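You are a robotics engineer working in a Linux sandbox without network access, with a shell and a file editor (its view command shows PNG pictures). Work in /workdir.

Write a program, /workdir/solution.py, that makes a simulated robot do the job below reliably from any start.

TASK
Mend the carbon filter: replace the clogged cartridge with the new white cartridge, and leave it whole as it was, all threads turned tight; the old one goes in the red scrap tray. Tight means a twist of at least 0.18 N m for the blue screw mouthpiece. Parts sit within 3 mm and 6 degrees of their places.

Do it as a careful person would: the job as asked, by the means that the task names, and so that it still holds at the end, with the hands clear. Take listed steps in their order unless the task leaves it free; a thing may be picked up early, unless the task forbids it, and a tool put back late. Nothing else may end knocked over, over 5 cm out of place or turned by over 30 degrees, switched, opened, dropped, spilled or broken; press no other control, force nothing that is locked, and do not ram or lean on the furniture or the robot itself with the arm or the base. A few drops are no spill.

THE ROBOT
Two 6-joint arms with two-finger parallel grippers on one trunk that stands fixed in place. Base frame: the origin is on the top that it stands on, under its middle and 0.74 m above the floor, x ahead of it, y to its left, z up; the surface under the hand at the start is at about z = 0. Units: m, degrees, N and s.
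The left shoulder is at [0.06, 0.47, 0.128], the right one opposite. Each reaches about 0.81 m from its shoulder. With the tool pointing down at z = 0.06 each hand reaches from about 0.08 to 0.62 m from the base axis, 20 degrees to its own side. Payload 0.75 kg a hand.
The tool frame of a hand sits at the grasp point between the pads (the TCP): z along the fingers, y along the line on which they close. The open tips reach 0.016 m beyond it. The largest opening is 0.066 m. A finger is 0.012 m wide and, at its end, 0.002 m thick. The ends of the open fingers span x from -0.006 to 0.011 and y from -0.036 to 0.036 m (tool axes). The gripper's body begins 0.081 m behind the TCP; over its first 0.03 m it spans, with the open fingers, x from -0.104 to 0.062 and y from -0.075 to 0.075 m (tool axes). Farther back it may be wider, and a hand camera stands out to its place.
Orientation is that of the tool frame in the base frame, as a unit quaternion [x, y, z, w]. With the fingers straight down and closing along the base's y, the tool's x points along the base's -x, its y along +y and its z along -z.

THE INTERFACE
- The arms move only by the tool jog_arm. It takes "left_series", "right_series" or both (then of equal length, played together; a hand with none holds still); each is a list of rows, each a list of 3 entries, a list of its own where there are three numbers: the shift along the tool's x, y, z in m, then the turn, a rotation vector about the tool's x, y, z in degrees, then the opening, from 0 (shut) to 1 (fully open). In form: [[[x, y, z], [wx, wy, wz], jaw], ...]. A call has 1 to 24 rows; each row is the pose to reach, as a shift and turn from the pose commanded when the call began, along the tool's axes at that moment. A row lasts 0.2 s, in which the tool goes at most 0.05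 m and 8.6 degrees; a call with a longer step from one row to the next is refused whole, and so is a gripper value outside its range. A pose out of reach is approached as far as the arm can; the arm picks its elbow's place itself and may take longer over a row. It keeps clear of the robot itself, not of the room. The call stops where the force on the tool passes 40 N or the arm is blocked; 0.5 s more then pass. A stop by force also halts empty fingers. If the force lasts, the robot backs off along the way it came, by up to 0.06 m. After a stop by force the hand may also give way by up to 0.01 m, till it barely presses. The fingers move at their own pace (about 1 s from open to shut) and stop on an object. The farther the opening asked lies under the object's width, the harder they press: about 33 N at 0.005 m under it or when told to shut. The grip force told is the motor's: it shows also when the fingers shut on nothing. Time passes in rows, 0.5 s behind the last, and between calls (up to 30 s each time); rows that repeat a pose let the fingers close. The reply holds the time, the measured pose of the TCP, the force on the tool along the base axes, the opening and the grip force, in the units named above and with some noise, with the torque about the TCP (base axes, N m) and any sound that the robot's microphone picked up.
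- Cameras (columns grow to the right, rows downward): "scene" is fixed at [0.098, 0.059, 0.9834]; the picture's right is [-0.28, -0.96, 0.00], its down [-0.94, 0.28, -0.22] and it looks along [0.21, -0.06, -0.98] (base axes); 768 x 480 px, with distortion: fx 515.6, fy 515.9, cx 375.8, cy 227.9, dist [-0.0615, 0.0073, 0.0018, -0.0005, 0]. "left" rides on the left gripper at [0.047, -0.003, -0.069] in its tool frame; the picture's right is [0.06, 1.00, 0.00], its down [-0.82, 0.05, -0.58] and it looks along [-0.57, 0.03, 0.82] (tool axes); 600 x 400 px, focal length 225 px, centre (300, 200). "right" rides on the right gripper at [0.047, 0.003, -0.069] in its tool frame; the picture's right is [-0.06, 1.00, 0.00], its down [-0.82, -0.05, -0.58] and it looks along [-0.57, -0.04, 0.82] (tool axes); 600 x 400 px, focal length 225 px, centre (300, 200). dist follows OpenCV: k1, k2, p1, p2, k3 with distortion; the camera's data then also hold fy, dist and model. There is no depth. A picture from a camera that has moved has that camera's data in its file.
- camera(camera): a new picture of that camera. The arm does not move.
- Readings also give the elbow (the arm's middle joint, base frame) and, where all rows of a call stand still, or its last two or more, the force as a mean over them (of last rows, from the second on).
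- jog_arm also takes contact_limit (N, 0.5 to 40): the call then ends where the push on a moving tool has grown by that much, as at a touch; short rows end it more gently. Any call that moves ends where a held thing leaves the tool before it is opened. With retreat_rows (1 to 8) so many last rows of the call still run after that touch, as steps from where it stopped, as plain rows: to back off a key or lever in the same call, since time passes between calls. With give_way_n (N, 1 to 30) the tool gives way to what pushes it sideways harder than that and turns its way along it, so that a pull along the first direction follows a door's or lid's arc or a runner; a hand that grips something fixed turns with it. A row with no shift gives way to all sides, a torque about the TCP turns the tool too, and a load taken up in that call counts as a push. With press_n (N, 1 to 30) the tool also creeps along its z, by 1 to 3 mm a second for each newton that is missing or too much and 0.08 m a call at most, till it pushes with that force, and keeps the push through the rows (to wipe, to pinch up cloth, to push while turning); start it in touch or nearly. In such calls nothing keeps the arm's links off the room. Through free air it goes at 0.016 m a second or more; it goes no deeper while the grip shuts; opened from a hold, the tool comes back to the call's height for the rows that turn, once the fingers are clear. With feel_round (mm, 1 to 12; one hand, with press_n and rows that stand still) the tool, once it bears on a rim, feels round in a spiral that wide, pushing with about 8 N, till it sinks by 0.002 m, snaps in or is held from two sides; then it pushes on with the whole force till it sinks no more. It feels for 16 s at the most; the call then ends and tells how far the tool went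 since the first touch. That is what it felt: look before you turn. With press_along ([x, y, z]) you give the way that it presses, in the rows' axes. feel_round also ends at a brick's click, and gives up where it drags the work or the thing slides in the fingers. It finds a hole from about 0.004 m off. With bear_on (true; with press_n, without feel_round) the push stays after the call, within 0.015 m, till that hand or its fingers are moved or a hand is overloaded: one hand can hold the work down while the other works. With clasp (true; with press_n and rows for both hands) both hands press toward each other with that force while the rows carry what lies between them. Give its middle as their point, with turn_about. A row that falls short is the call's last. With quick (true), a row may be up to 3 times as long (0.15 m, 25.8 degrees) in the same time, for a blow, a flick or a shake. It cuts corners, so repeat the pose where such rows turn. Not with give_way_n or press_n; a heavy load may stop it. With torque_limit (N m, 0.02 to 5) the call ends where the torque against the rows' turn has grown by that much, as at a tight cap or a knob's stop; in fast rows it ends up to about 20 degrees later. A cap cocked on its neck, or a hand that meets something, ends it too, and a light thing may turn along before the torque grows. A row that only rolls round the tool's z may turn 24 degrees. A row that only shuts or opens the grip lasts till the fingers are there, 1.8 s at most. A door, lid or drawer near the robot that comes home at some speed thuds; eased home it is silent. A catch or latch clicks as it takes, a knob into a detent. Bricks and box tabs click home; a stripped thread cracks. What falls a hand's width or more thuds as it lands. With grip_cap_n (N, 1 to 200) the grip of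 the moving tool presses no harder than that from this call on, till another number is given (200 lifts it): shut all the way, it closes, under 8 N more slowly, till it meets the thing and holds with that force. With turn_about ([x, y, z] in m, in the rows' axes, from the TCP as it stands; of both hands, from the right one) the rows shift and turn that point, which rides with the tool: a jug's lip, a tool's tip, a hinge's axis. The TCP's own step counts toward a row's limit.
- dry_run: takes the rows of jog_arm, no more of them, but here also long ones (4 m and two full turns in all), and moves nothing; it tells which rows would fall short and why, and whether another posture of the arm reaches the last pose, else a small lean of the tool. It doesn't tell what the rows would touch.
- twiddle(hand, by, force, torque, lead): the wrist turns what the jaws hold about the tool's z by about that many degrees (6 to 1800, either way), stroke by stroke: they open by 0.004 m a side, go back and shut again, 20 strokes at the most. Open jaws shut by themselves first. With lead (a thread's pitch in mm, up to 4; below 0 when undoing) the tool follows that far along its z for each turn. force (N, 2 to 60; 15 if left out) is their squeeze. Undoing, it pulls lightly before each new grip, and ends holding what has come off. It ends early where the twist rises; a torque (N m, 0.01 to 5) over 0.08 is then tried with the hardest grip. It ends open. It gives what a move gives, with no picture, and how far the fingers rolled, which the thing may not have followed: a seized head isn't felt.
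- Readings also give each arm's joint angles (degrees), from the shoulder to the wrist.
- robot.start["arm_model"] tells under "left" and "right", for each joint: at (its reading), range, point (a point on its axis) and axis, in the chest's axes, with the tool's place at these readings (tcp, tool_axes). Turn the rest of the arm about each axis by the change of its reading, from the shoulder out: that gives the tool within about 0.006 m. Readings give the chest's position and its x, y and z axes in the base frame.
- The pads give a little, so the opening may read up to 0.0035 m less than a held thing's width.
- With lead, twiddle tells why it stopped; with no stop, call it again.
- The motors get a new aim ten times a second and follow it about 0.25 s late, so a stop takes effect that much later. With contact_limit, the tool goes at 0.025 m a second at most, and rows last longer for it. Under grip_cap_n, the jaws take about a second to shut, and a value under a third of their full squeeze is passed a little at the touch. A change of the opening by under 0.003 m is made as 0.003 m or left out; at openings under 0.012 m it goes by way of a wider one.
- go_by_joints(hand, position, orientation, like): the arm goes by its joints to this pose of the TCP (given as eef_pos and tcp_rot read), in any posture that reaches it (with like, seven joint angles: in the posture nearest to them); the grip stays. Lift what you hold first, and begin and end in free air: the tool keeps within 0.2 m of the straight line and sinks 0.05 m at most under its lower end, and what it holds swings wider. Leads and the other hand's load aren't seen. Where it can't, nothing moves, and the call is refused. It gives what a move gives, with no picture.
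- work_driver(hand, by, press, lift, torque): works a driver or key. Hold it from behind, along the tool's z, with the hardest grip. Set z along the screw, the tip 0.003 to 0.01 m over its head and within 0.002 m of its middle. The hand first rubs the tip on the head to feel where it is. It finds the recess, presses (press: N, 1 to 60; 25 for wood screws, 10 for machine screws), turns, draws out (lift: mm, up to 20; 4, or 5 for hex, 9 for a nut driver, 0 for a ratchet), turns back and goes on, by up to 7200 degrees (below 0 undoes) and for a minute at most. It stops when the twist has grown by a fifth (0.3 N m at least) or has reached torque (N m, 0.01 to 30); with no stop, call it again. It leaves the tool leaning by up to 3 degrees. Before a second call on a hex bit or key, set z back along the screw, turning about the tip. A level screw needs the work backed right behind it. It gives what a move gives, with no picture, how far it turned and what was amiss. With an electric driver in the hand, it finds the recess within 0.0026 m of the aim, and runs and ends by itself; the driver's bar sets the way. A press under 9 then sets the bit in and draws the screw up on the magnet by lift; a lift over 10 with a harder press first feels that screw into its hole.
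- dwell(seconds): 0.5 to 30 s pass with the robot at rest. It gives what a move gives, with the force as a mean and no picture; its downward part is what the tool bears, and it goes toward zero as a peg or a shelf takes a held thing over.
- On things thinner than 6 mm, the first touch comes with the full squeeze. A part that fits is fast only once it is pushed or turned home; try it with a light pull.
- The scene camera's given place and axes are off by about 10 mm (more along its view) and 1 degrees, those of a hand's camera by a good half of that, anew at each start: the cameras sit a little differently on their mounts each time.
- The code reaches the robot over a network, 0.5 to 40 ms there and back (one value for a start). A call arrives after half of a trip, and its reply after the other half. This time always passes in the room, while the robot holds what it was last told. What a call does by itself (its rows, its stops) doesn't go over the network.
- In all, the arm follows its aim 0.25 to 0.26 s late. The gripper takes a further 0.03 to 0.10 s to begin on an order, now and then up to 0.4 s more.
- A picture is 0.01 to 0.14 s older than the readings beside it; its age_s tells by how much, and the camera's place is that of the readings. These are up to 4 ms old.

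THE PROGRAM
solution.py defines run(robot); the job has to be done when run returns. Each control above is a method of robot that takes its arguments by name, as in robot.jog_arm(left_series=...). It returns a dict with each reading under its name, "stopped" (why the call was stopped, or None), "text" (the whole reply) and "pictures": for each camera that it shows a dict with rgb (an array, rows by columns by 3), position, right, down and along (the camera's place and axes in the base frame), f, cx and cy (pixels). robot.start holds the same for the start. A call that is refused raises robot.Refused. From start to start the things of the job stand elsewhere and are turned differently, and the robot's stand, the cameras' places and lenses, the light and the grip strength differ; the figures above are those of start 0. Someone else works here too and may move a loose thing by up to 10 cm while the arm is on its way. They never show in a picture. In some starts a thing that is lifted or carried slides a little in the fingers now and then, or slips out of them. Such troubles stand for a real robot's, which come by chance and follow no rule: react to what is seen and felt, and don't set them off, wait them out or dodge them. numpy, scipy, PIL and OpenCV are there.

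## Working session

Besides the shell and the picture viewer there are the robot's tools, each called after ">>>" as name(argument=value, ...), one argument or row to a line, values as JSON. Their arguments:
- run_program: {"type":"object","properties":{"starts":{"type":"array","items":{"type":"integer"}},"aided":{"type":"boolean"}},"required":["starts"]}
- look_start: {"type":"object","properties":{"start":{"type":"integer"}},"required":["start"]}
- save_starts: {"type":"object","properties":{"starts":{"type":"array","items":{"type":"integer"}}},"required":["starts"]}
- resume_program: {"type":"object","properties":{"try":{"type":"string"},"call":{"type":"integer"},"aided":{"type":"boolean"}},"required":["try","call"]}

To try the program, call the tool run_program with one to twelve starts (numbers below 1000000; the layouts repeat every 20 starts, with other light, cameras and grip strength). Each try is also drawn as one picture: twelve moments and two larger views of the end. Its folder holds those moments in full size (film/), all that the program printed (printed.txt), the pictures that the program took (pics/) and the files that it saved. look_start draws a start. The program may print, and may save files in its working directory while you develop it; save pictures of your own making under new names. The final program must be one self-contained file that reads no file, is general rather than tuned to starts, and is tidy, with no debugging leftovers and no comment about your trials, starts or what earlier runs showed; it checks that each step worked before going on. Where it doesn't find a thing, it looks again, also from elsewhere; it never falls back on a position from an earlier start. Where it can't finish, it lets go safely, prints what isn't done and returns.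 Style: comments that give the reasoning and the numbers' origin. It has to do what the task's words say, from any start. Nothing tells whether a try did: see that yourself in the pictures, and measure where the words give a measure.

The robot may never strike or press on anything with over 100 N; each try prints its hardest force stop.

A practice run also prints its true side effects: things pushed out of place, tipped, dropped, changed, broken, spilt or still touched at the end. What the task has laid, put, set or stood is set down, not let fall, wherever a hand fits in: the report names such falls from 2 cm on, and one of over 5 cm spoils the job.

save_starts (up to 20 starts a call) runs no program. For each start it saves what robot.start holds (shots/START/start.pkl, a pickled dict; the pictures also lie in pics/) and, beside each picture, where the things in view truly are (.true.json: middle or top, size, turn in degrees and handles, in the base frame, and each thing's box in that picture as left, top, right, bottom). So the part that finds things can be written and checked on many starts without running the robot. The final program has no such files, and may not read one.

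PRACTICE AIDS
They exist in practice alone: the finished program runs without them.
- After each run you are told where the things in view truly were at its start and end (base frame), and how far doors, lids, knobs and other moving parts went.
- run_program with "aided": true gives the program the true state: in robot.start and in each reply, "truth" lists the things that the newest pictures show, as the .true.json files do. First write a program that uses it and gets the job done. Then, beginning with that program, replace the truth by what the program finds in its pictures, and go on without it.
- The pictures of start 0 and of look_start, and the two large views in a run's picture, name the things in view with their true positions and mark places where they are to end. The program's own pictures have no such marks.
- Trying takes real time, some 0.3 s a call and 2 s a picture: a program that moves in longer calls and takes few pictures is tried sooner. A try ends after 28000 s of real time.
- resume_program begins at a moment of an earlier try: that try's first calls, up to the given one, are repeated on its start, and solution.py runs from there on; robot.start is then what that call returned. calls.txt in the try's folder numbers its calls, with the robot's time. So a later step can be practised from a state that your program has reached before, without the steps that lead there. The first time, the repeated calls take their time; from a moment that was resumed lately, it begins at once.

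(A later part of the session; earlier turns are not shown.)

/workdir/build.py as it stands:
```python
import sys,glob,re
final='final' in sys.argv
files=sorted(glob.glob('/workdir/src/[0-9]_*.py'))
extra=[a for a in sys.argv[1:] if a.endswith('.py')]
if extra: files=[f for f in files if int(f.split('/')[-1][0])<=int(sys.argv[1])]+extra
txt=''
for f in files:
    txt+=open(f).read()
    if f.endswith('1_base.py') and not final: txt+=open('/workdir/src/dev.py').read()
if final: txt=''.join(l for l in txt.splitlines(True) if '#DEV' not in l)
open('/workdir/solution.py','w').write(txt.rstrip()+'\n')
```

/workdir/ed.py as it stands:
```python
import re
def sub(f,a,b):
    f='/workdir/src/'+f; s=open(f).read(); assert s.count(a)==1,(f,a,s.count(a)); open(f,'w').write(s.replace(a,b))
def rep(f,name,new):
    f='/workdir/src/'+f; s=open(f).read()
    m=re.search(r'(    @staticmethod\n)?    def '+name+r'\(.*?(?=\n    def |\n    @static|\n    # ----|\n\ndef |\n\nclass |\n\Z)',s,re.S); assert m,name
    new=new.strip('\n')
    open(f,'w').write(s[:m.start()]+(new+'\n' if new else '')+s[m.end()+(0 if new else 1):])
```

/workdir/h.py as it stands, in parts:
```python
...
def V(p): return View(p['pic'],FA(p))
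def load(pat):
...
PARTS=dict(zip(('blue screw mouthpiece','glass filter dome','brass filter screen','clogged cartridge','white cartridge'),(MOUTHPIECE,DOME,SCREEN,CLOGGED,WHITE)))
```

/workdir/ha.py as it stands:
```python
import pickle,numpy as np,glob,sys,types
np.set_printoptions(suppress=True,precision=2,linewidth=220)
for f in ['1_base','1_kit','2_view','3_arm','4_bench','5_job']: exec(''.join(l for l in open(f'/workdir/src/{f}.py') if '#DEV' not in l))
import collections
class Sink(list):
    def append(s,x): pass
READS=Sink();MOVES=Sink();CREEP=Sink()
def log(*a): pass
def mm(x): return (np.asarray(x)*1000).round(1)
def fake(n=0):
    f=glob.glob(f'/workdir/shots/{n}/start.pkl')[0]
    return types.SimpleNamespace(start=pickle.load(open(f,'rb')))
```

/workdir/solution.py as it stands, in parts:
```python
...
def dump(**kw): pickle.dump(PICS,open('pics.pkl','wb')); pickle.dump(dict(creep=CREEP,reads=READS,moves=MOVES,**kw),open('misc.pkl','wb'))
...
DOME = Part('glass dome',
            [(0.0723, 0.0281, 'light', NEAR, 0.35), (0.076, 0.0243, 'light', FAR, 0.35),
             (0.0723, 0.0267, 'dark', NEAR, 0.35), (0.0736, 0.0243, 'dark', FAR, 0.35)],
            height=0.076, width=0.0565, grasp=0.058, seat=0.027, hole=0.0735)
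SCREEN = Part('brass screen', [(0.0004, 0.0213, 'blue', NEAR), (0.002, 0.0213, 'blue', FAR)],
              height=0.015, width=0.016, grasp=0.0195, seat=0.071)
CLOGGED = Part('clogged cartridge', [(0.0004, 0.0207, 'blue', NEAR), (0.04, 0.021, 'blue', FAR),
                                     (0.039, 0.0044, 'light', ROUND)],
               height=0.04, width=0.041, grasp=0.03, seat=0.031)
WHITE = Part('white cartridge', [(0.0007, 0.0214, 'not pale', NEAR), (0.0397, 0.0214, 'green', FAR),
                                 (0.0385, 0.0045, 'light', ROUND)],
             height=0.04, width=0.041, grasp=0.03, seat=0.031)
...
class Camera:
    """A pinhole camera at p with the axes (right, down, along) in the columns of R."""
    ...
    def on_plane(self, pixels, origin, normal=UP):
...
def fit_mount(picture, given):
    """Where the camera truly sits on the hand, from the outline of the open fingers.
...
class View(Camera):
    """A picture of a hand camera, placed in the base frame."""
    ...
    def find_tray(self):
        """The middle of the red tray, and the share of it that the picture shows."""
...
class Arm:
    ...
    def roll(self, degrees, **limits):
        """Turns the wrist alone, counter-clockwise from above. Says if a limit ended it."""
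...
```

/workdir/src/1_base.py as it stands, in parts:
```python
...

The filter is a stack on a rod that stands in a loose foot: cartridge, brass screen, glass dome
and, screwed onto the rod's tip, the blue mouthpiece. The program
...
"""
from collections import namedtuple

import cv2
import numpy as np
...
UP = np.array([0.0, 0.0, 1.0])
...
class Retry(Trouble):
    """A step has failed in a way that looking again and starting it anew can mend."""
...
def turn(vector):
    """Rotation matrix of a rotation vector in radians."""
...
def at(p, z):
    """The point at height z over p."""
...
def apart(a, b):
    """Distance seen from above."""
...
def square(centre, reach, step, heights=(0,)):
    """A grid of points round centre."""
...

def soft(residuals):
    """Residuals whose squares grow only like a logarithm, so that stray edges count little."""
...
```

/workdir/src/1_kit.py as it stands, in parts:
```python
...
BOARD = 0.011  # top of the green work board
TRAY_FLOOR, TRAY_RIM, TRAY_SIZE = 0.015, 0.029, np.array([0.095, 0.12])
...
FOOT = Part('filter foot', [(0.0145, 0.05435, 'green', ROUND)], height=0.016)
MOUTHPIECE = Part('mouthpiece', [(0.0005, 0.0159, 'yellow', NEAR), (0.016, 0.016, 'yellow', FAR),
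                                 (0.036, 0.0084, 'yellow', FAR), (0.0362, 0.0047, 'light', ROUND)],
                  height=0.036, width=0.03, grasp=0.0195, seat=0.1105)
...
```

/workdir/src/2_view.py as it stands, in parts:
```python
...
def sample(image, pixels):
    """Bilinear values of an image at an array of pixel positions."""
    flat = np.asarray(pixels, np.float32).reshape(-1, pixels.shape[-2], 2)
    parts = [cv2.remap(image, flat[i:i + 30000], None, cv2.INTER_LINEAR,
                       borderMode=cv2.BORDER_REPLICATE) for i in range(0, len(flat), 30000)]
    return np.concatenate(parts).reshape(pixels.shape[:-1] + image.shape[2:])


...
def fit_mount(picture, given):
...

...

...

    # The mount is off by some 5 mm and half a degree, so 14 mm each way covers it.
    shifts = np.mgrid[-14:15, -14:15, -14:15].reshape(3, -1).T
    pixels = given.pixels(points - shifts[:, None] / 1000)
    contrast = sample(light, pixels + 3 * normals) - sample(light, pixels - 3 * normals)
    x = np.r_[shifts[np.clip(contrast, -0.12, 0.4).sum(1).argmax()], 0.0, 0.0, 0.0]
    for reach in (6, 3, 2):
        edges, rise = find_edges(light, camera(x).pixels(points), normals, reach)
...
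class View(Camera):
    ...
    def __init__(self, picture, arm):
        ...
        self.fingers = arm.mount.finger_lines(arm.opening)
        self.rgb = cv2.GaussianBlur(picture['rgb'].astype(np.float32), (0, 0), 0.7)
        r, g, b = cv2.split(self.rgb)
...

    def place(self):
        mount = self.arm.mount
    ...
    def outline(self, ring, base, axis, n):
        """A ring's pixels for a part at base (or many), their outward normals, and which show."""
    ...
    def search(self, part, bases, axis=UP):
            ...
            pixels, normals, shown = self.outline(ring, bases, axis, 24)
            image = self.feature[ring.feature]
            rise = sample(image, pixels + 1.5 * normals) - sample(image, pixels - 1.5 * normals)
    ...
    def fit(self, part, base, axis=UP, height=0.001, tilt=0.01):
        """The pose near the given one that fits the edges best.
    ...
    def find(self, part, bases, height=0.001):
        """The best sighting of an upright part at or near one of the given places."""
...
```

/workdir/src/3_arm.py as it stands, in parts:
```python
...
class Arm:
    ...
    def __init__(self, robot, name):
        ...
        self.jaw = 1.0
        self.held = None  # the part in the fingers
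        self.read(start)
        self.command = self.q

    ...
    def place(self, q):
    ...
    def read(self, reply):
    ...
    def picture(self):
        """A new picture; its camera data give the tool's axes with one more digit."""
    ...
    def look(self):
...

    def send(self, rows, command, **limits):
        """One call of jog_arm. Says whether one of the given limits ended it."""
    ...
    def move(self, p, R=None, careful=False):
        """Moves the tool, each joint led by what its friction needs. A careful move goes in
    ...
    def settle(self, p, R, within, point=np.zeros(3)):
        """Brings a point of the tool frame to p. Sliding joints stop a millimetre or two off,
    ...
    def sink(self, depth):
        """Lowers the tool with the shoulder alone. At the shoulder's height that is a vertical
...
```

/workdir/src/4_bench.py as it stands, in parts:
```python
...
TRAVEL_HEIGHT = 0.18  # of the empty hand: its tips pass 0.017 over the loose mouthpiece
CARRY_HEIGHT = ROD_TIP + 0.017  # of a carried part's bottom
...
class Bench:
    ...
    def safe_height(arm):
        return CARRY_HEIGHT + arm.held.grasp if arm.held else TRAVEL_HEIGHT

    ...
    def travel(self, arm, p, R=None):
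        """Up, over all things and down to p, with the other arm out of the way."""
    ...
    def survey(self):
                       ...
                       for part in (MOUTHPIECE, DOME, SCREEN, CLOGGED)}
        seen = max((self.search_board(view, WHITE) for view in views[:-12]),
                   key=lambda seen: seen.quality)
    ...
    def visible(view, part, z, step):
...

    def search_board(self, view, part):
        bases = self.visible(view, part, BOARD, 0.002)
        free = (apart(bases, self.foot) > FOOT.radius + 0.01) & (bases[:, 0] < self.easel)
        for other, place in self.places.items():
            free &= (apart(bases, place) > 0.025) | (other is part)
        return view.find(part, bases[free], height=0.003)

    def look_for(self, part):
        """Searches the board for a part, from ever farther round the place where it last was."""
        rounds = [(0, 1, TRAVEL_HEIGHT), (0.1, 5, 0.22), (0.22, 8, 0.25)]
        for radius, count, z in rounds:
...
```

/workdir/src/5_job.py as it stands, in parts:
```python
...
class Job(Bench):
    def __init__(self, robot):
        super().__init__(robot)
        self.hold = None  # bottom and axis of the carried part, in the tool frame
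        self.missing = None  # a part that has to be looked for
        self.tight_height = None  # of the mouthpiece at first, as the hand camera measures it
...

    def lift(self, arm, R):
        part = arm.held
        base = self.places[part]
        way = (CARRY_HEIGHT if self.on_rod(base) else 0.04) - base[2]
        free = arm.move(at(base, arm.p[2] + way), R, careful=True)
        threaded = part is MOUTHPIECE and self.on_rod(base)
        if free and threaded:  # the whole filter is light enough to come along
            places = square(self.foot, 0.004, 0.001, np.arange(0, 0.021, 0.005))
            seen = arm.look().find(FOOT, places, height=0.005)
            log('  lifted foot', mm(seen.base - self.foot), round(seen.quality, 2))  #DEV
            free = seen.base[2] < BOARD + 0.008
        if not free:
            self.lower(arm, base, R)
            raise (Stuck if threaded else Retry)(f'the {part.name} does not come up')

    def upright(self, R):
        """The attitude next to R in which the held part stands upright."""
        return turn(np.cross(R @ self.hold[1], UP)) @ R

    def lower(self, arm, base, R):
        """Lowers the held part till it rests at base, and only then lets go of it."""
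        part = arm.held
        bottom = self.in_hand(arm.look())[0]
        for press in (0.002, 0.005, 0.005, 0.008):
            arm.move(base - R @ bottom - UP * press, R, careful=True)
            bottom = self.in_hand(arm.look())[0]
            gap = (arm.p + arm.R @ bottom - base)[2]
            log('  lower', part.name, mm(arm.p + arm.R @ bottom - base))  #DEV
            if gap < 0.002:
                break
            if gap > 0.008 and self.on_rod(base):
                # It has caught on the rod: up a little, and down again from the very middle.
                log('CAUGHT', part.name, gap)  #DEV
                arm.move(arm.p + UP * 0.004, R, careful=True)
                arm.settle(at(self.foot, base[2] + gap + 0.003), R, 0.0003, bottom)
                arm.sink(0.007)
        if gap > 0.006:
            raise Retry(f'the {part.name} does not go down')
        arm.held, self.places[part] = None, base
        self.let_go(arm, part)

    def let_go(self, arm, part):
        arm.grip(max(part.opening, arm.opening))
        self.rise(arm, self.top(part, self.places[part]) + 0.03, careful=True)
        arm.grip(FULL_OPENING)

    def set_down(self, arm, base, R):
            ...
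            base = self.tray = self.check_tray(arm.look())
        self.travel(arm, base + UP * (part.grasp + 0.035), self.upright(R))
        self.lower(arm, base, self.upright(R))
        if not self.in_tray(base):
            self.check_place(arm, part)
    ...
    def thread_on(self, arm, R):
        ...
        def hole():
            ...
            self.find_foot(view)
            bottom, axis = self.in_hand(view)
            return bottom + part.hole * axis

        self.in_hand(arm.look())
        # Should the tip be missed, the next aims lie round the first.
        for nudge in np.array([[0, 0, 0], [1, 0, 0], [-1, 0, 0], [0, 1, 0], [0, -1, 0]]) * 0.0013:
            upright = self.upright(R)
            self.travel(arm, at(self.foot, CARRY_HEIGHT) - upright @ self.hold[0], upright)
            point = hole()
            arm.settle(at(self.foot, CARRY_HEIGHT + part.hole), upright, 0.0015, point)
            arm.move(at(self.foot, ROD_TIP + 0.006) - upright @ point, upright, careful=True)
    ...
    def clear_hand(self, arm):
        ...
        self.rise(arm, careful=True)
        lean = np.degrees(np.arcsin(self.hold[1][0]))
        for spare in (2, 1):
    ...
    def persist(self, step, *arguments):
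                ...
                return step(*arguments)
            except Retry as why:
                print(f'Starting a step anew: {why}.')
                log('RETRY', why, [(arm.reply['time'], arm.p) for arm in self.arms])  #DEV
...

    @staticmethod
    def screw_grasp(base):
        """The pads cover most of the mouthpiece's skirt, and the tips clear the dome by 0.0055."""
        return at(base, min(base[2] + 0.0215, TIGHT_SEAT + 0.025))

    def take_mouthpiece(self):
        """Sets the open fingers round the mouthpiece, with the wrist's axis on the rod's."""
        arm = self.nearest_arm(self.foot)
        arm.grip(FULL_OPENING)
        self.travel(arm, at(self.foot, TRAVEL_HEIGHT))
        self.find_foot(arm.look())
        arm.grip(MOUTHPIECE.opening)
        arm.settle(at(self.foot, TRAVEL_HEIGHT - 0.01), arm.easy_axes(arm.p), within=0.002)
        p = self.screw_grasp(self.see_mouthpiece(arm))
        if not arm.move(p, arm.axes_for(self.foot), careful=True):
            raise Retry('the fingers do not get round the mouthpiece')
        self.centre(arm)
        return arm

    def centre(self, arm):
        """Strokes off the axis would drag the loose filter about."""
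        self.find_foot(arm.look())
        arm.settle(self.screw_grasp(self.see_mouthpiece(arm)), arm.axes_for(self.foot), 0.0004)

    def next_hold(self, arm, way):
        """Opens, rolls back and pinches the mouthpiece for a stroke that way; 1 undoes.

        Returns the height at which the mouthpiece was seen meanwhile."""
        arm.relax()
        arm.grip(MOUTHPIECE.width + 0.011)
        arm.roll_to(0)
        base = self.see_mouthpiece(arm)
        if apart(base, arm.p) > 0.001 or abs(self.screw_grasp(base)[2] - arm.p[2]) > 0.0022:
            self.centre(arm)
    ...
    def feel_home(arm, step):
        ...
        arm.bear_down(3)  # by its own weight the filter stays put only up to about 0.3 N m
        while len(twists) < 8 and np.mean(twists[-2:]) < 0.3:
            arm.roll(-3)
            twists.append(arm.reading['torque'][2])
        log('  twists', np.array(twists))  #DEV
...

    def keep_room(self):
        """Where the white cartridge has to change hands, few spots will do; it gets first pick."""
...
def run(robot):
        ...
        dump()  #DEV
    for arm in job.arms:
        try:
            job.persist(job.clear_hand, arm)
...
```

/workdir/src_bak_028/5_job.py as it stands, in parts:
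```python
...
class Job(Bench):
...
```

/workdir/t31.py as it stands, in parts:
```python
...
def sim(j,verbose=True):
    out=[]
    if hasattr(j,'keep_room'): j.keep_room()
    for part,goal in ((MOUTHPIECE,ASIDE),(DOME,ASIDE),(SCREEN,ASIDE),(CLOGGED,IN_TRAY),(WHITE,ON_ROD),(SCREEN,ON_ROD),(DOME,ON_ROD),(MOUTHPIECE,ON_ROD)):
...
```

```bash
cd /workdir && cat h.py show.py
```

```text
import pickle,glob,numpy as np,cv2,sys
from mont import mont
np.set_printoptions(suppress=True,precision=2,linewidth=200)
for f in ['1_base','1_kit','2_view']: exec(open(f'/workdir/src/{f}.py').read())
class FA:
    def __init__(s,p): s.mount=Camera(*p['mount']); s.q=p['q']; s.opening=p['width']; s.errors=None; s.P=(p['tcp'],p['tR'])
    def true_pose(s,q,e): return s.P
def V(p): return View(p['pic'],FA(p))
def load(pat):
    for f in sorted(glob.glob(f'/workdir/runs/{pat}/pics.pkl')): yield f.split('/')[-2],pickle.load(open(f,'rb'))
def draw(v,part,s,half=None,size=300,txt=''):
    m=v.pixels(s.base+s.axis*part.height/2); d=np.linalg.norm(s.base+s.axis*part.height/2-v.p)
    h=int((half or max(.03,.6*max(part.width,part.height)))/d*260); k=size/(2*h)
    im=cv2.resize(cv2.getRectSubPix(np.clip(v.rgb*1.3,0,255).astype(np.uint8)[...,::-1].copy(),(2*h,2*h),tuple(map(float,m))),(size,size),interpolation=cv2.INTER_CUBIC)
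    T=lambda e:tuple(((e-m)*k+size/2-.5).round().astype(int))
    for ring,E in zip(part.rings,s.edges):
        uv,nn,ok=v.outline(ring,s.base,s.axis,72)
        for e in uv[ok]: cv2.circle(im,T(e),0,(0,255,255),-1)
        for e in E: cv2.circle(im,T(e),1,(0,0,255),-1)
    cv2.putText(im,txt+' %.2f'%s.quality,(3,12),0,.42,(255,255,255)); return im
def grid(c,r,step,z=(0,)):
    g=np.arange(-r,r+1e-9,step); return np.array([[x,y,h] for x in g for y in g for h in z])+c
PARTS=dict(zip(('blue screw mouthpiece','glass filter dome','brass filter screen','clogged cartridge','white cartridge'),(MOUTHPIECE,DOME,SCREEN,CLOGGED,WHITE)))
import sys,pickle,glob,cv2,numpy as np
from mont import mont
# show.py run cols scale crop(x0,y0,x1,y1|-) idx...
run=sorted(glob.glob(f'runs/*{sys.argv[1]}*'))[-1]
P=pickle.load(open(run+'/pics.pkl','rb'))
cols,scale=int(sys.argv[2]),float(sys.argv[3]); crop=[0,0,600,400] if sys.argv[4]=='-' else list(map(int,sys.argv[4].split(',')))
sel=[]
for a in sys.argv[5:]:
    if ':' in a: lo,hi=a.split(':'); sel+=list(range(len(P)))[int(lo or 0):int(hi) if hi else None]
    elif a.lstrip('-').isdigit(): sel.append(int(a)%len(P))
    else: sel+=[i for i,p in enumerate(P) if p['tag']==a]
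ims=[]
for i in sel:
    im=P[i]['pic']['rgb'][crop[1]:crop[3],crop[0]:crop[2],::-1]
    im=cv2.resize(im,None,fx=scale,fy=scale,interpolation=cv2.INTER_CUBIC if scale>1 else cv2.INTER_AREA)
    for E in P[i].get('marks',[]):
        for e in E: cv2.circle(im,tuple(((np.array(e)-crop[:2]+.5)*scale-.5).round().astype(int)),1,(0,0,255),-1)
    cv2.putText(im,f"{i} {P[i]['tag']} {P[i]['arm'][0]}",(4,14),0,0.5,(0,255,255),1); ims.append(im)
mont(ims,'v/m.png',cols)
```

```bash
cd /workdir && cp -r src src_bak_035 && python3 - <<'E'
from ed import *
import re
# memory
sub('1_base.py','from collections import namedtuple\n','from collections import namedtuple\nfrom functools import lru_cache\n')
s=open('src/2_view.py').read()
a=s.index("        self.rgb = cv2.GaussianBlur(picture['rgb'].astype"); b=s.index("    def place(self):")
s=s[:a]+'''        self.rgb = picture['rgb']

    @lru_cache(maxsize=1)
    def features(self):
        """Ratios and logarithms of the colours, which don't depend on the light. Each is scaled
        so that it rises by about 1 across a clear edge."""
        r, g, b = cv2.split(cv2.GaussianBlur(self.rgb.astype(np.float32), (0, 0), 0.7))
        total = r + g + b + 30
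        level = cv2.GaussianBlur(total, (0, 0), 5)
        return {'green': 20 * (g - r) / level, 'blue': 5 * (b - r) / level,
                'yellow': 5 * (r - b) / level, 'light': 2.5 * np.log(total),
                'dark': -2.5 * np.log(total),
                'not pale': 10 * (g - r) / level - 1.5 * np.log(total)}

'''+s[b:]
s=s.replace('self.feature[','self.features()[')
open('src/2_view.py','w').write(s)
rep('2_view.py','search','''
    def score(self, part, bases, axis):
        """How clear the edges are that the part's rings meet at each of the places."""
        total, count = 0, 0
        for ring in part.rings:
            pixels, normals, shown = self.outline(ring, bases, axis, 24)
            image = self.features()[ring.feature]
            rise = sample(image, pixels + 1.5 * normals) - sample(image, pixels - 1.5 * normals)
            total, count = total + np.sum(np.clip(rise, -0.3, 1) * shown, -1), count + shown.sum(-1)
        # The added count keeps a place of which little shows from winning.
        return total / (count + 8)

    def search(self, part, bases, axis=UP):
        """The likeliest of many places; they are scored in batches to save memory."""
        batches = np.array_split(bases, len(bases) // 2000 + 1)
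        return bases[np.concatenate([self.score(part, batch, axis) for batch in batches]).argmax()]
''')
sub('2_view.py','''    flat = np.asarray(pixels, np.float32).reshape(-1, pixels.shape[-2], 2)
    parts = [cv2.remap(image, flat[i:i + 30000], None, cv2.INTER_LINEAR,
                       borderMode=cv2.BORDER_REPLICATE) for i in range(0, len(flat), 30000)]
    return np.concatenate(parts).reshape(pixels.shape[:-1] + image.shape[2:])
''','''    flat = np.asarray(pixels, np.float32).reshape(-1, pixels.shape[-2], 2)
    values = cv2.remap(image, flat, None, cv2.INTER_LINEAR, borderMode=cv2.BORDER_REPLICATE)
    return values.reshape(pixels.shape[:-1])
''')
# the hold belongs to the arm
sub('5_job.py',"        self.hold = None  # bottom and axis of the carried part, in the tool frame\n","")
sub('3_arm.py',"        self.held = None  # the part in the fingers\n","        self.held = None  # the part in the fingers\n        self.hold = None  # its bottom and its axis, in the tool frame\n")
sub('3_arm.py','''    def send(self, rows''','''    def upright(self, R):
        """The attitude next to R in which the held part stands upright."""
        return turn(np.cross(R @ self.hold[1], UP)) @ R

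    def send(self, rows''')
rep('5_job.py','upright','')
sub('4_bench.py',"return CARRY_HEIGHT + arm.held.grasp if arm.held else TRAVEL_HEIGHT","return CARRY_HEIGHT + np.linalg.norm(arm.hold[0]) if arm.held else TRAVEL_HEIGHT")
rep('5_job.py','in_hand','''
    @staticmethod
    def in_hand(view, must_show=False):
        """Bottom and axis of the held part in the tool frame; it may have slid in the fingers."""
        arm, (p, R) = view.arm, view.tool
        base, axis = p + R @ arm.hold[0], R @ arm.hold[1]
        seen = view.fit(arm.held, base, axis, height=0.0015, tilt=1)
        q0 = seen.quality  #DEV
        # Between the pads it can tilt about the closing line, and slide across and along them:
        # by up to 36 mm, where nothing of it is left in its place.
        most_tilt, most_slide = (6, 14) if seen.quality > 0.3 else (24, 36)
        slides = np.mgrid[-6:7, -1:2, -most_slide:9].reshape(3, -1).T / 1000
        shifts = slides @ np.array([R[:, 0], R[:, 1], axis])

        def tilted(angle):
            tilt = turn(R[:, 1] * np.radians(angle))
            guess = view.search(arm.held, p + tilt @ (base - p) + shifts, tilt @ axis)
            return view.fit(arm.held, guess, tilt @ axis, height=0.005, tilt=3)

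        angles = sorted(range(-most_tilt, most_tilt + 1, 6), key=abs)
        slid = max(map(tilted, angles), key=lambda seen: seen.quality)
        has_slid = slid.quality > max(seen.quality + 0.12, SEEN)
        if has_slid or seen.quality > 0.4:
            seen = slid if has_slid else seen
            base, axis = seen.base, seen.axis
        elif must_show:
            raise Retry(f'the {arm.held.name} is not to be seen in the fingers')
        hold = R.T @ (base - p), R.T @ axis
        log('  hand', arm.held.name, round(q0, 2), round(slid.quality, 2), 'SLID' * int(has_slid), mm(hold[0] - arm.hold[0]), np.degrees(hold[1] - arm.hold[1]).round(1))  #DEV
        if has_slid or np.linalg.norm(hold[0] - arm.hold[0]) > 0.0015:
            arm.hold = hold
        return hold
''')
rep('5_job.py','lift','''
    def lift(self, arm, R):
        part = arm.held
        base = self.places[part]
        way = (CARRY_HEIGHT if self.on_rod(base) else 0.04) - base[2]
        free = arm.move(at(base, arm.p[2] + way), R, careful=True)
        view = arm.look()
        threaded = part is MOUTHPIECE and self.on_rod(base)
        if free and threaded:  # the whole filter is light enough to come along
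            places = square(self.foot, 0.004, 0.001, np.arange(0, 0.021, 0.005))
            seen = view.find(FOOT, places, height=0.005)
            log('  lifted foot', mm(seen.base - self.foot), round(seen.quality, 2))  #DEV
            free = seen.base[2] < BOARD + 0.008
        if not free:
            self.lower(arm, base, R)
            raise (Stuck if threaded else Retry)(f'the {part.name} does not come up')
        self.in_hand(view, must_show=True)
''')
rep('5_job.py','lower','''
    def lower(self, arm, base, R):
        """Lowers the held part till it rests at base, and only then lets go of it."""
        part, on_rod = arm.held, self.on_rod(base)
        bottom = self.in_hand(arm.look())[0]
        R = R if on_rod else arm.upright(R)
        moves = []
        for press in (0.002, 0.005, 0.005, 0.008):
            moves.append(arm.move(base - R @ bottom - UP * press, R, careful=True))
            bottom = self.in_hand(arm.look())[0]
            gap = (arm.p + arm.R @ bottom - base)[2]
            log('  lower', part.name, mm(arm.p + arm.R @ bottom - base))  #DEV
            if gap < 0.002:
                break
            if gap > 0.008 and on_rod:
                # It has caught on the rod: up a little, and down again from the very middle.
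                log('CAUGHT', part.name, gap)  #DEV
                arm.move(arm.p + UP * 0.004, R, careful=True)
                arm.settle(at(self.foot, base[2] + gap + 0.003), R, 0.0003, bottom)
                arm.sink(0.007)
        # What the board has stopped four times running rests on it, whatever the picture says.
        if gap > 0.006 and (on_rod or any(moves)):
            raise Retry(f'the {part.name} does not go down')
        arm.held, self.places[part] = None, base
        self.let_go(arm, part)
''')
sub('5_job.py','''        self.travel(arm, base + UP * (part.grasp + 0.035), self.upright(R))
        self.lower(arm, base, self.upright(R))
''','''        R = arm.upright(R)
        self.travel(arm, base + UP * 0.035 - R @ arm.hold[0], R)
        self.lower(arm, base, R)
''')
sub('5_job.py',"bottom, axis = self.in_hand(view)\n","bottom, axis = self.in_hand(view, must_show=True)\n")
sub('5_job.py','''        self.in_hand(arm.look())
        # Should the tip''','''        # Should the tip''')
sub('5_job.py','''            upright = self.upright(R)
            self.travel(arm, at(self.foot, CARRY_HEIGHT) - upright @ self.hold[0], upright)
            point = hole()
''','''            upright = arm.upright(R)
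            self.travel(arm, at(self.foot, CARRY_HEIGHT) - upright @ arm.hold[0], upright)
            point, upright = hole(), arm.upright(R)
''')
sub('5_job.py',"lean = np.degrees(np.arcsin(self.hold[1][0]))","lean = -np.degrees(np.arcsin(arm.hold[1][0]))")
s=open('src/5_job.py').read().replace('self.hold','arm.hold'); open('src/5_job.py','w').write(s)
E
grep -n "upright\|\.hold" src/[0-9]*.py | cut -c1-140; python3 build.py; cat > t35.py <<'E'
from h import *
import types,time
src=open('src/5_job.py').read()
class Bench: pass
SEEN,FOUND=0.55,0.7
LOG=[]
def log(*a): LOG.append(a)
def mm(x): return (np.asarray(x)*1000).round(1)
exec(src)
NAMES={'mouthpiece':'blue screw mouthpiece','glass dome':'glass filter dome','brass screen':'brass filter screen'}
PP={p.name:p for p in PARTS.values()}
n=0;t0=time.time()
for pat in sys.argv[1:]:
  for d,P in load(pat+'*'):
    hold=None
    for i,p in enumerate(P):
        if not p['held']: continue
        part=PP[p['held']]; v=V(p); v.arm.held=part; t=p['truth'].get(NAMES.get(part.name,part.name))
        if p['tag'].startswith('grasp'):
            z=min((BOARD,part.seat),key=lambda z:abs(p['tcp'][2]-part.grasp-z)); base=at(p['tcp'],z)
            s=v.find(part,square(base,0.005,0.001,(-0.002,0,0.002))); hold=p['tR'].T@((s.base if s.quality>SEEN else base)-p['tcp']),p['tR'].T@UP
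            z0=(t['centre'][2]-p['tcp'][2]) if t else None; h0=(p['tR']@(hold[0]+hold[1]*part.height/2))[2]; continue
        v.arm.hold=hold; b,a=Job.in_hand(v); hold=v.arm.hold; n+=1
        L=LOG[-1]
        if L[4] or L[2]<=0.3:
            print(d,i,p['tag'],*L[1:],'| dz est',mm((p['tR']@(b+a*part.height/2))[2]-h0),'true',mm(t['centre'][2]-p['tcp'][2]-z0) if t and z0 is not None else None,'tilt est',np.degrees(np.arccos((p['tR']@a)[2])).round(),'true',t and t['tilt'],flush=True)
print(n,time.time()-t0)
E
(python3 t35.py 035 > o1.txt &) ; python3 t35.py 033 034 | cut -c1-220; sleep 5; cut -c1-220 o1.txt
```

```text
src/2_view.py:184:        """The best sighting of an upright part at or near one of the given places."""
src/3_arm.py:39:        self.hold = None  # its bottom and its axis, in the tool frame
src/3_arm.py:109:        and all that rolled about the vertical. The pads stay upright. Angles in degrees."""
src/3_arm.py:129:    def upright(self, R):
src/3_arm.py:130:        """The attitude next to R in which the held part stands upright."""
src/3_arm.py:131:        return turn(np.cross(R @ self.hold[1], UP)) @ R
src/4_bench.py:111:        return CARRY_HEIGHT + np.linalg.norm(arm.hold[0]) if arm.held else TRAVEL_HEIGHT
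src/4_bench.py:184:                out -= max(0, apart(foot, arm.shoulder) - 0.54)  # as far as the arm reaches upright
src/4_bench.py:295:        """The arm, and its attitudes at both ends, that carries a part upright; or None.
src/5_job.py:20:        base, axis = p + R @ arm.hold[0], R @ arm.hold[1]
src/5_job.py:43:        log('  hand', arm.held.name, round(q0, 2), round(slid.quality, 2), 'SLID' * int(has_slid), mm(hold[0] - arm.hold[0])
src/5_job.py:44:        if has_slid or np.linalg.norm(hold[0] - arm.hold[0]) > 0.0015:
src/5_job.py:45:            arm.hold = hold
src/5_job.py:81:        arm.hold = arm.R.T @ ((seen.base if seen.quality > SEEN else base) - arm.p), arm.R.T @ UP
src/5_job.py:104:        R = R if on_rod else arm.upright(R)
src/5_job.py:135:        R = arm.upright(R)
src/5_job.py:136:        self.travel(arm, base + UP * 0.035 - R @ arm.hold[0], R)
src/5_job.py:176:            upright = arm.upright(R)
src/5_job.py:177:            self.travel(arm, at(self.foot, CARRY_HEIGHT) - upright @ arm.hold[0], upright)
src/5_job.py:178:            point, upright = hole(), arm.upright(R)
src/5_job.py:179:            arm.settle(at(self.foot, CARRY_HEIGHT + part.hole), upright, 0.0015, point)
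src/5_job.py:180:            arm.move(at(self.foot, ROD_TIP + 0.006) - upright @ point, upright, careful=True)
src/5_job.py:186:                arm.settle(aim, upright, 0.0003, point)
src/5_job.py:192:                return self.lower(arm, at(self.foot, part.seat), upright)
src/5_job.py:194:            arm.move(at(self.foot, CARRY_HEIGHT) - upright @ arm.hold[0], upright, careful=True)
src/5_job.py:230:        lean = -np.degrees(np.arcsin(arm.hold[1][0]))
033_start45 91 hole<thread_on white cartridge 0.19 0.65 SLID [-4.4 -0.1  7.2] [ 5.4  0.  -0.6] | dz est -6.6 true -5.5 tilt est 4.0 true 2
033_start45 95 lower<set_down white cartridge 0.56 0.69 SLID [ 3.4  0.3 -2.3] [-2.4 -0.4  0.2] | dz est -4.8 true -4.7 tilt est 2.0 true 2
033_start46 71 hole<thread_on white cartridge 0.56 0.7 SLID [-1.1 -0.1  6.1] [-2.4 -0.   0. ] | dz est -6.1 true -4.0 tilt est 3.0 true 5
034_start103 76 hole<thread_on white cartridge 0.56 0.69 SLID [-2.9 -0.3  2.1] [ 2.1  0.4 -0.3] | dz est -1.6 true 0.1 tilt est 2.0 true 0
034_start113 103 lower<thread_on brass screen 0.78 0.9 SLID [-0.5 -0.2  0. ] [ 2.9 -0.6 -0.5] | dz est 0.0 true -0.0 tilt est 2.0 true 1
034_start119 85 hole<thread_on brass screen 0.74 1.0 SLID [ 0.6 -0.1  6.6] [-1.1 -0.4  0.2] | dz est -6.6 true -5.6 tilt est 1.0 true 1
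706 96.57207131385803
035_start104 105 thread_on<bring glass dome 0.09 0.97 SLID [ 1.8  0.1 29.3] [ 2.1 -0.2  0.4] | dz est -28.6 true -28.8 tilt est 2.0 true 1
035_start110 55 lower<set_down glass dome 0.13 0.93 SLID [-26.8  -0.8  11.7] [21.4  0.5  4.2] | dz est -14.6 true -14.2 tilt est 22.0 true 21
035_start110 80 lower<set_down white cartridge 0.31 0.78 SLID [0.5 0.6 4.2] [-0.3 -1.4  0. ] | dz est -4.2 true -4.7 tilt est 1.0 true 1
035_start120 64 set_down<bring clogged cartridge 0.0 0.76 SLID [ 0.1  1.3 12.1] [-0.8 -2.2  0. ] | dz est -12.1 true -11.3 tilt est 1.0 true 1
035_start130 113 hole<thread_on brass screen 0.7 0.95 SLID [0.3 0.1 3.7] [-3.6  0.   0.1] | dz est -3.8 true -4.3 tilt est 4.0 true 3
436 60.45592141151428
```

```bash
cd /workdir && python3 - <<'E'
from ed import *
sub('5_job.py','''        self.in_hand(view, must_show=True)

    def lower''','''        bottom = self.in_hand(view, must_show=True)[0]
        if not self.on_rod(base) and np.linalg.norm(bottom) > part.grasp + 0.012:
            self.lower(arm, base, R)
            raise Retry(f'the {part.name} has slid to the fingertips')

    def lower''')
rep('4_bench.py','search_board','''
    def search_board(self, view, part):
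        bases = self.visible(view, part, BOARD, 0.002)
        free = (apart(bases, self.foot) > FOOT.radius + 0.01) & (bases[:, 0] < self.easel)
        for other, place in self.places.items():
            # The parts' tops are much alike, so the line of sight through one is ruled out too.
            twin = view.on_plane(view.pixels(place + UP * other.height), UP * (BOARD + part.height))
            free &= (np.minimum(apart(bases, place), apart(bases, twin)) > 0.025) | (other is part)
        return view.find(part, bases[free], height=0.003)
''')
sub('4_bench.py','views[:-12]','views[:12]')
sub('5_job.py','''            except Retry as why:
                print(f'Starting''','''            except (Retry, ValueError) as why:  # the latter from a fit to a useless picture
                print(f'Starting''')
sub('5_job.py','''        while len(twists) < 8 and np.mean(twists[-2:]) < 0.3:
            arm.roll(-3)
''','''        while len(twists) * step < 48 and np.mean(twists[-2:]) < 0.3:
            arm.roll(-step / 2)
''')
sub('1_base.py','import lru_cache','import lru_cache, partial')
s=open('src/5_job.py').read()
a=s.index('    def keep_room(self):'); b=s.index('    for arm in job.arms:\n        try:')
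s=s[:a]+'''    def prepare(self):
        self.persist(self.survey)
        # Where the white cartridge has to change hands, few spots will do; it gets first pick.
        self.reserved[WHITE] = self.next_leg(WHITE, ON_ROD)[0]

    def steps(self):
        moves = ((DOME, ASIDE), (SCREEN, ASIDE), (CLOGGED, IN_TRAY),
                 (WHITE, ON_ROD), (SCREEN, ON_ROD), (DOME, ON_ROD))
        return [('find the parts', self.prepare),
                ('take the mouthpiece off', self.take_off_mouthpiece),
                *((f'put the {part.name} {goal}', partial(self.persist, self.bring, part, goal))
                  for part, goal in moves),
                ('screw the mouthpiece on tight', self.put_on_mouthpiece)]


def run(robot):
    job = Job(robot)
    steps = job.steps()
    try:
        while steps:
            steps[0][1]()
            steps.pop(0)
        print('The filter is mended.')
    except Trouble as why:
        print(f'Stopped: {why}. Not done: {"; ".join(name for name, _ in steps)}.')
    finally:  #DEV
        dump()  #DEV
'''+s[b:]
s=s.replace('''    steps = job.steps()
    try:
        while steps:
            steps[0][1]()
            steps.pop(0)
''','''    to_do = job.steps()
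    try:
        for name, step in list(to_do.items()):
            step()
            del to_do[name]
''').replace('''{"; ".join(name for name, _ in steps)}''','''{"; ".join(to_do)}''').replace('''        return [('find the parts', self.prepare),
                ('take the mouthpiece off', self.take_off_mouthpiece),
                *((f'put the {part.name} {goal}', partial(self.persist, self.bring, part, goal))
                  for part, goal in moves),
                ('screw the mouthpiece on tight', self.put_on_mouthpiece)]
''','''        return {'find the parts': self.prepare,
                'take the mouthpiece off': self.take_off_mouthpiece,
                **{f'put the {part.name} {goal}': partial(self.persist, self.bring, part, goal)
                   for part, goal in moves},
                'screw the mouthpiece on tight': self.put_on_mouthpiece}
''')
open('src/5_job.py','w').write(s)
E
sed -i "s/    if hasattr(j,'keep_room'): j.keep_room()/    j.reserved[WHITE]=j.next_leg(WHITE,ON_ROD)[0]/" t31.py; python3 build.py; tail -45 solution.py; cat > t36.py <<'E'
from ha import *
import resource,time
P=pickle.load(open('runs/035_start104/pics.pkl','rb'))
j=Job(fake(4)); j.foot=np.array([.3043,-.0497,.011]); j.tray=np.array([.265,.187,.015]); j.easel=.48
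j.places={MOUTHPIECE:np.array([.268,-.169,.011]),DOME:np.array([.2063,.0298,.011]),WHITE:at(j.foot,.031),CLOGGED:j.tray,SCREEN:np.array([.3576,-.1595,.011])}
for p in P:
    if p['tag'].startswith('look_for'):
        a=j.arms[p['arm']=='right']; a.errors=p['errors']; a.mount=Camera(*p['mount']); a.place(p['q']); a.opening=p['width']
        t=time.time(); v=View(p['pic'],a); s=j.search_board(v,SCREEN); print(s.base,s.quality,v.find_tray(),time.time()-t)
print(resource.getrusage(0).ru_maxrss/1000)
print(fit_mount(fake(4).start['pictures']['left'],j.arms[0].given_mount)[1],resource.getrusage(0).ru_maxrss/1000)
E
python3 t36.py
```

```text
        raise Trouble('the mouthpiece does not come off')

    def put_on_mouthpiece(self):
        for _ in range(3):
            self.persist(self.bring, MOUTHPIECE, ON_ROD)
            try:
                return self.persist(self.screw_on)
            except Stuck as why:
                print(f'Setting it on anew: {why}.')
                self.take_off_mouthpiece()
        raise Trouble('the mouthpiece does not go on')

    def prepare(self):
        self.persist(self.survey)
        # Where the white cartridge has to change hands, few spots will do; it gets first pick.
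        self.reserved[WHITE] = self.next_leg(WHITE, ON_ROD)[0]

    def steps(self):
        moves = ((DOME, ASIDE), (SCREEN, ASIDE), (CLOGGED, IN_TRAY),
                 (WHITE, ON_ROD), (SCREEN, ON_ROD), (DOME, ON_ROD))
        return {'find the parts': self.prepare,
                'take the mouthpiece off': self.take_off_mouthpiece,
                **{f'put the {part.name} {goal}': partial(self.persist, self.bring, part, goal)
                   for part, goal in moves},
                'screw the mouthpiece on tight': self.put_on_mouthpiece}


def run(robot):
    job = Job(robot)
    to_do = job.steps()
    try:
        for name, step in list(to_do.items()):
            step()
            del to_do[name]
        print('The filter is mended.')
    except Trouble as why:
        print(f'Stopped: {why}. Not done: {"; ".join(to_do)}.')
    finally:  #DEV
        dump()  #DEV
    for arm in job.arms:
        try:
            job.persist(job.clear_hand, arm)
            job.persist(job.home, arm)
        except Trouble as why:
            print(f'The {arm.name} arm is not parked: {why}.')
[ 0.36 -0.16  0.01] 1.0 (None, 0) 0.2093040943145752
[ 0.38 -0.03  0.01] 0.20588235294117646 (None, 0) 0.20377206802368164
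[0.29 0.15 0.01] 0.4166666666666667 (array([0.26, 0.18, 0.01]), np.float64(0.7831577662417764)) 0.19591546058654785
[0.3  0.15 0.01] 0.6222222222222222 (array([0.3 , 0.16, 0.01]), np.float64(0.12000012046408333)) 0.3267090320587158
[ 0.28 -0.22  0.01] 1.0 (None, 0) 0.32822680473327637
206.792
1.0 357.708
```

```bash
cd /workdir && python3 - <<'E'
from ed import *
sub('1_base.py','''def soft(residuals):''','''def best_of(candidates, score):
    """The candidate that scores highest; they are scored in batches to save memory."""
    batches = np.array_split(candidates, len(candidates) // 2000 + 1)
    return candidates[np.concatenate([score(batch) for batch in batches]).argmax()]


def soft(residuals):''')
rep('2_view.py','search','''
    def search(self, part, bases, axis=UP):
        return best_of(bases, lambda batch: self.score(part, batch, axis))
''')
sub('2_view.py','''    # The mount is off by some 5 mm and half a degree, so 14 mm each way covers it.
    shifts = np.mgrid[-14:15, -14:15, -14:15].reshape(3, -1).T
    pixels = given.pixels(points - shifts[:, None] / 1000)
    contrast = sample(light, pixels + 3 * normals) - sample(light, pixels - 3 * normals)
    x = np.r_[shifts[np.clip(contrast, -0.12, 0.4).sum(1).argmax()], 0.0, 0.0, 0.0]
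''','''    def contrast(shifts):
        pixels = given.pixels(points - shifts[:, None] / 1000)
        across = sample(light, pixels + 3 * normals) - sample(light, pixels - 3 * normals)
        return np.clip(across, -0.12, 0.4).sum(1)

    # The mount is off by some 5 mm and half a degree, so 14 mm each way covers it.
    x = np.r_[best_of(np.mgrid[-14:15, -14:15, -14:15].reshape(3, -1).T, contrast), 0.0, 0.0, 0.0]
''')
sub('4_bench.py','''        free = (apart(bases, self.foot) > FOOT.radius + 0.01) & (bases[:, 0] < self.easel)
''','''        free = (apart(bases, self.foot) > FOOT.radius + 0.01) & (bases[:, 0] < self.easel)
        free &= apart(bases, self.tray) > TRAY_SIZE.max() / 2
''')
E
python3 t36.py; python3 build.py; rm -f runs/0[012]*/pics.pkl.bak; du -sh runs
```

```text
[ 0.36 -0.16  0.01] 1.0 (None, 0) 0.20057940483093262
[ 0.38 -0.03  0.01] 0.20588235294117646 (None, 0) 0.2051844596862793
[ 0.37 -0.07  0.01] 0.19444444444444445 (array([0.26, 0.18, 0.01]), np.float64(0.7831577662417764)) 0.18699955940246582
[ 0.38 -0.06  0.01] 0.20833333333333334 (array([0.3 , 0.16, 0.01]), np.float64(0.12000012046408333)) 0.31359052658081055
[ 0.28 -0.22  0.01] 1.0 (None, 0) 0.32030725479125977
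205.928
1.0 205.928
11G	runs
```

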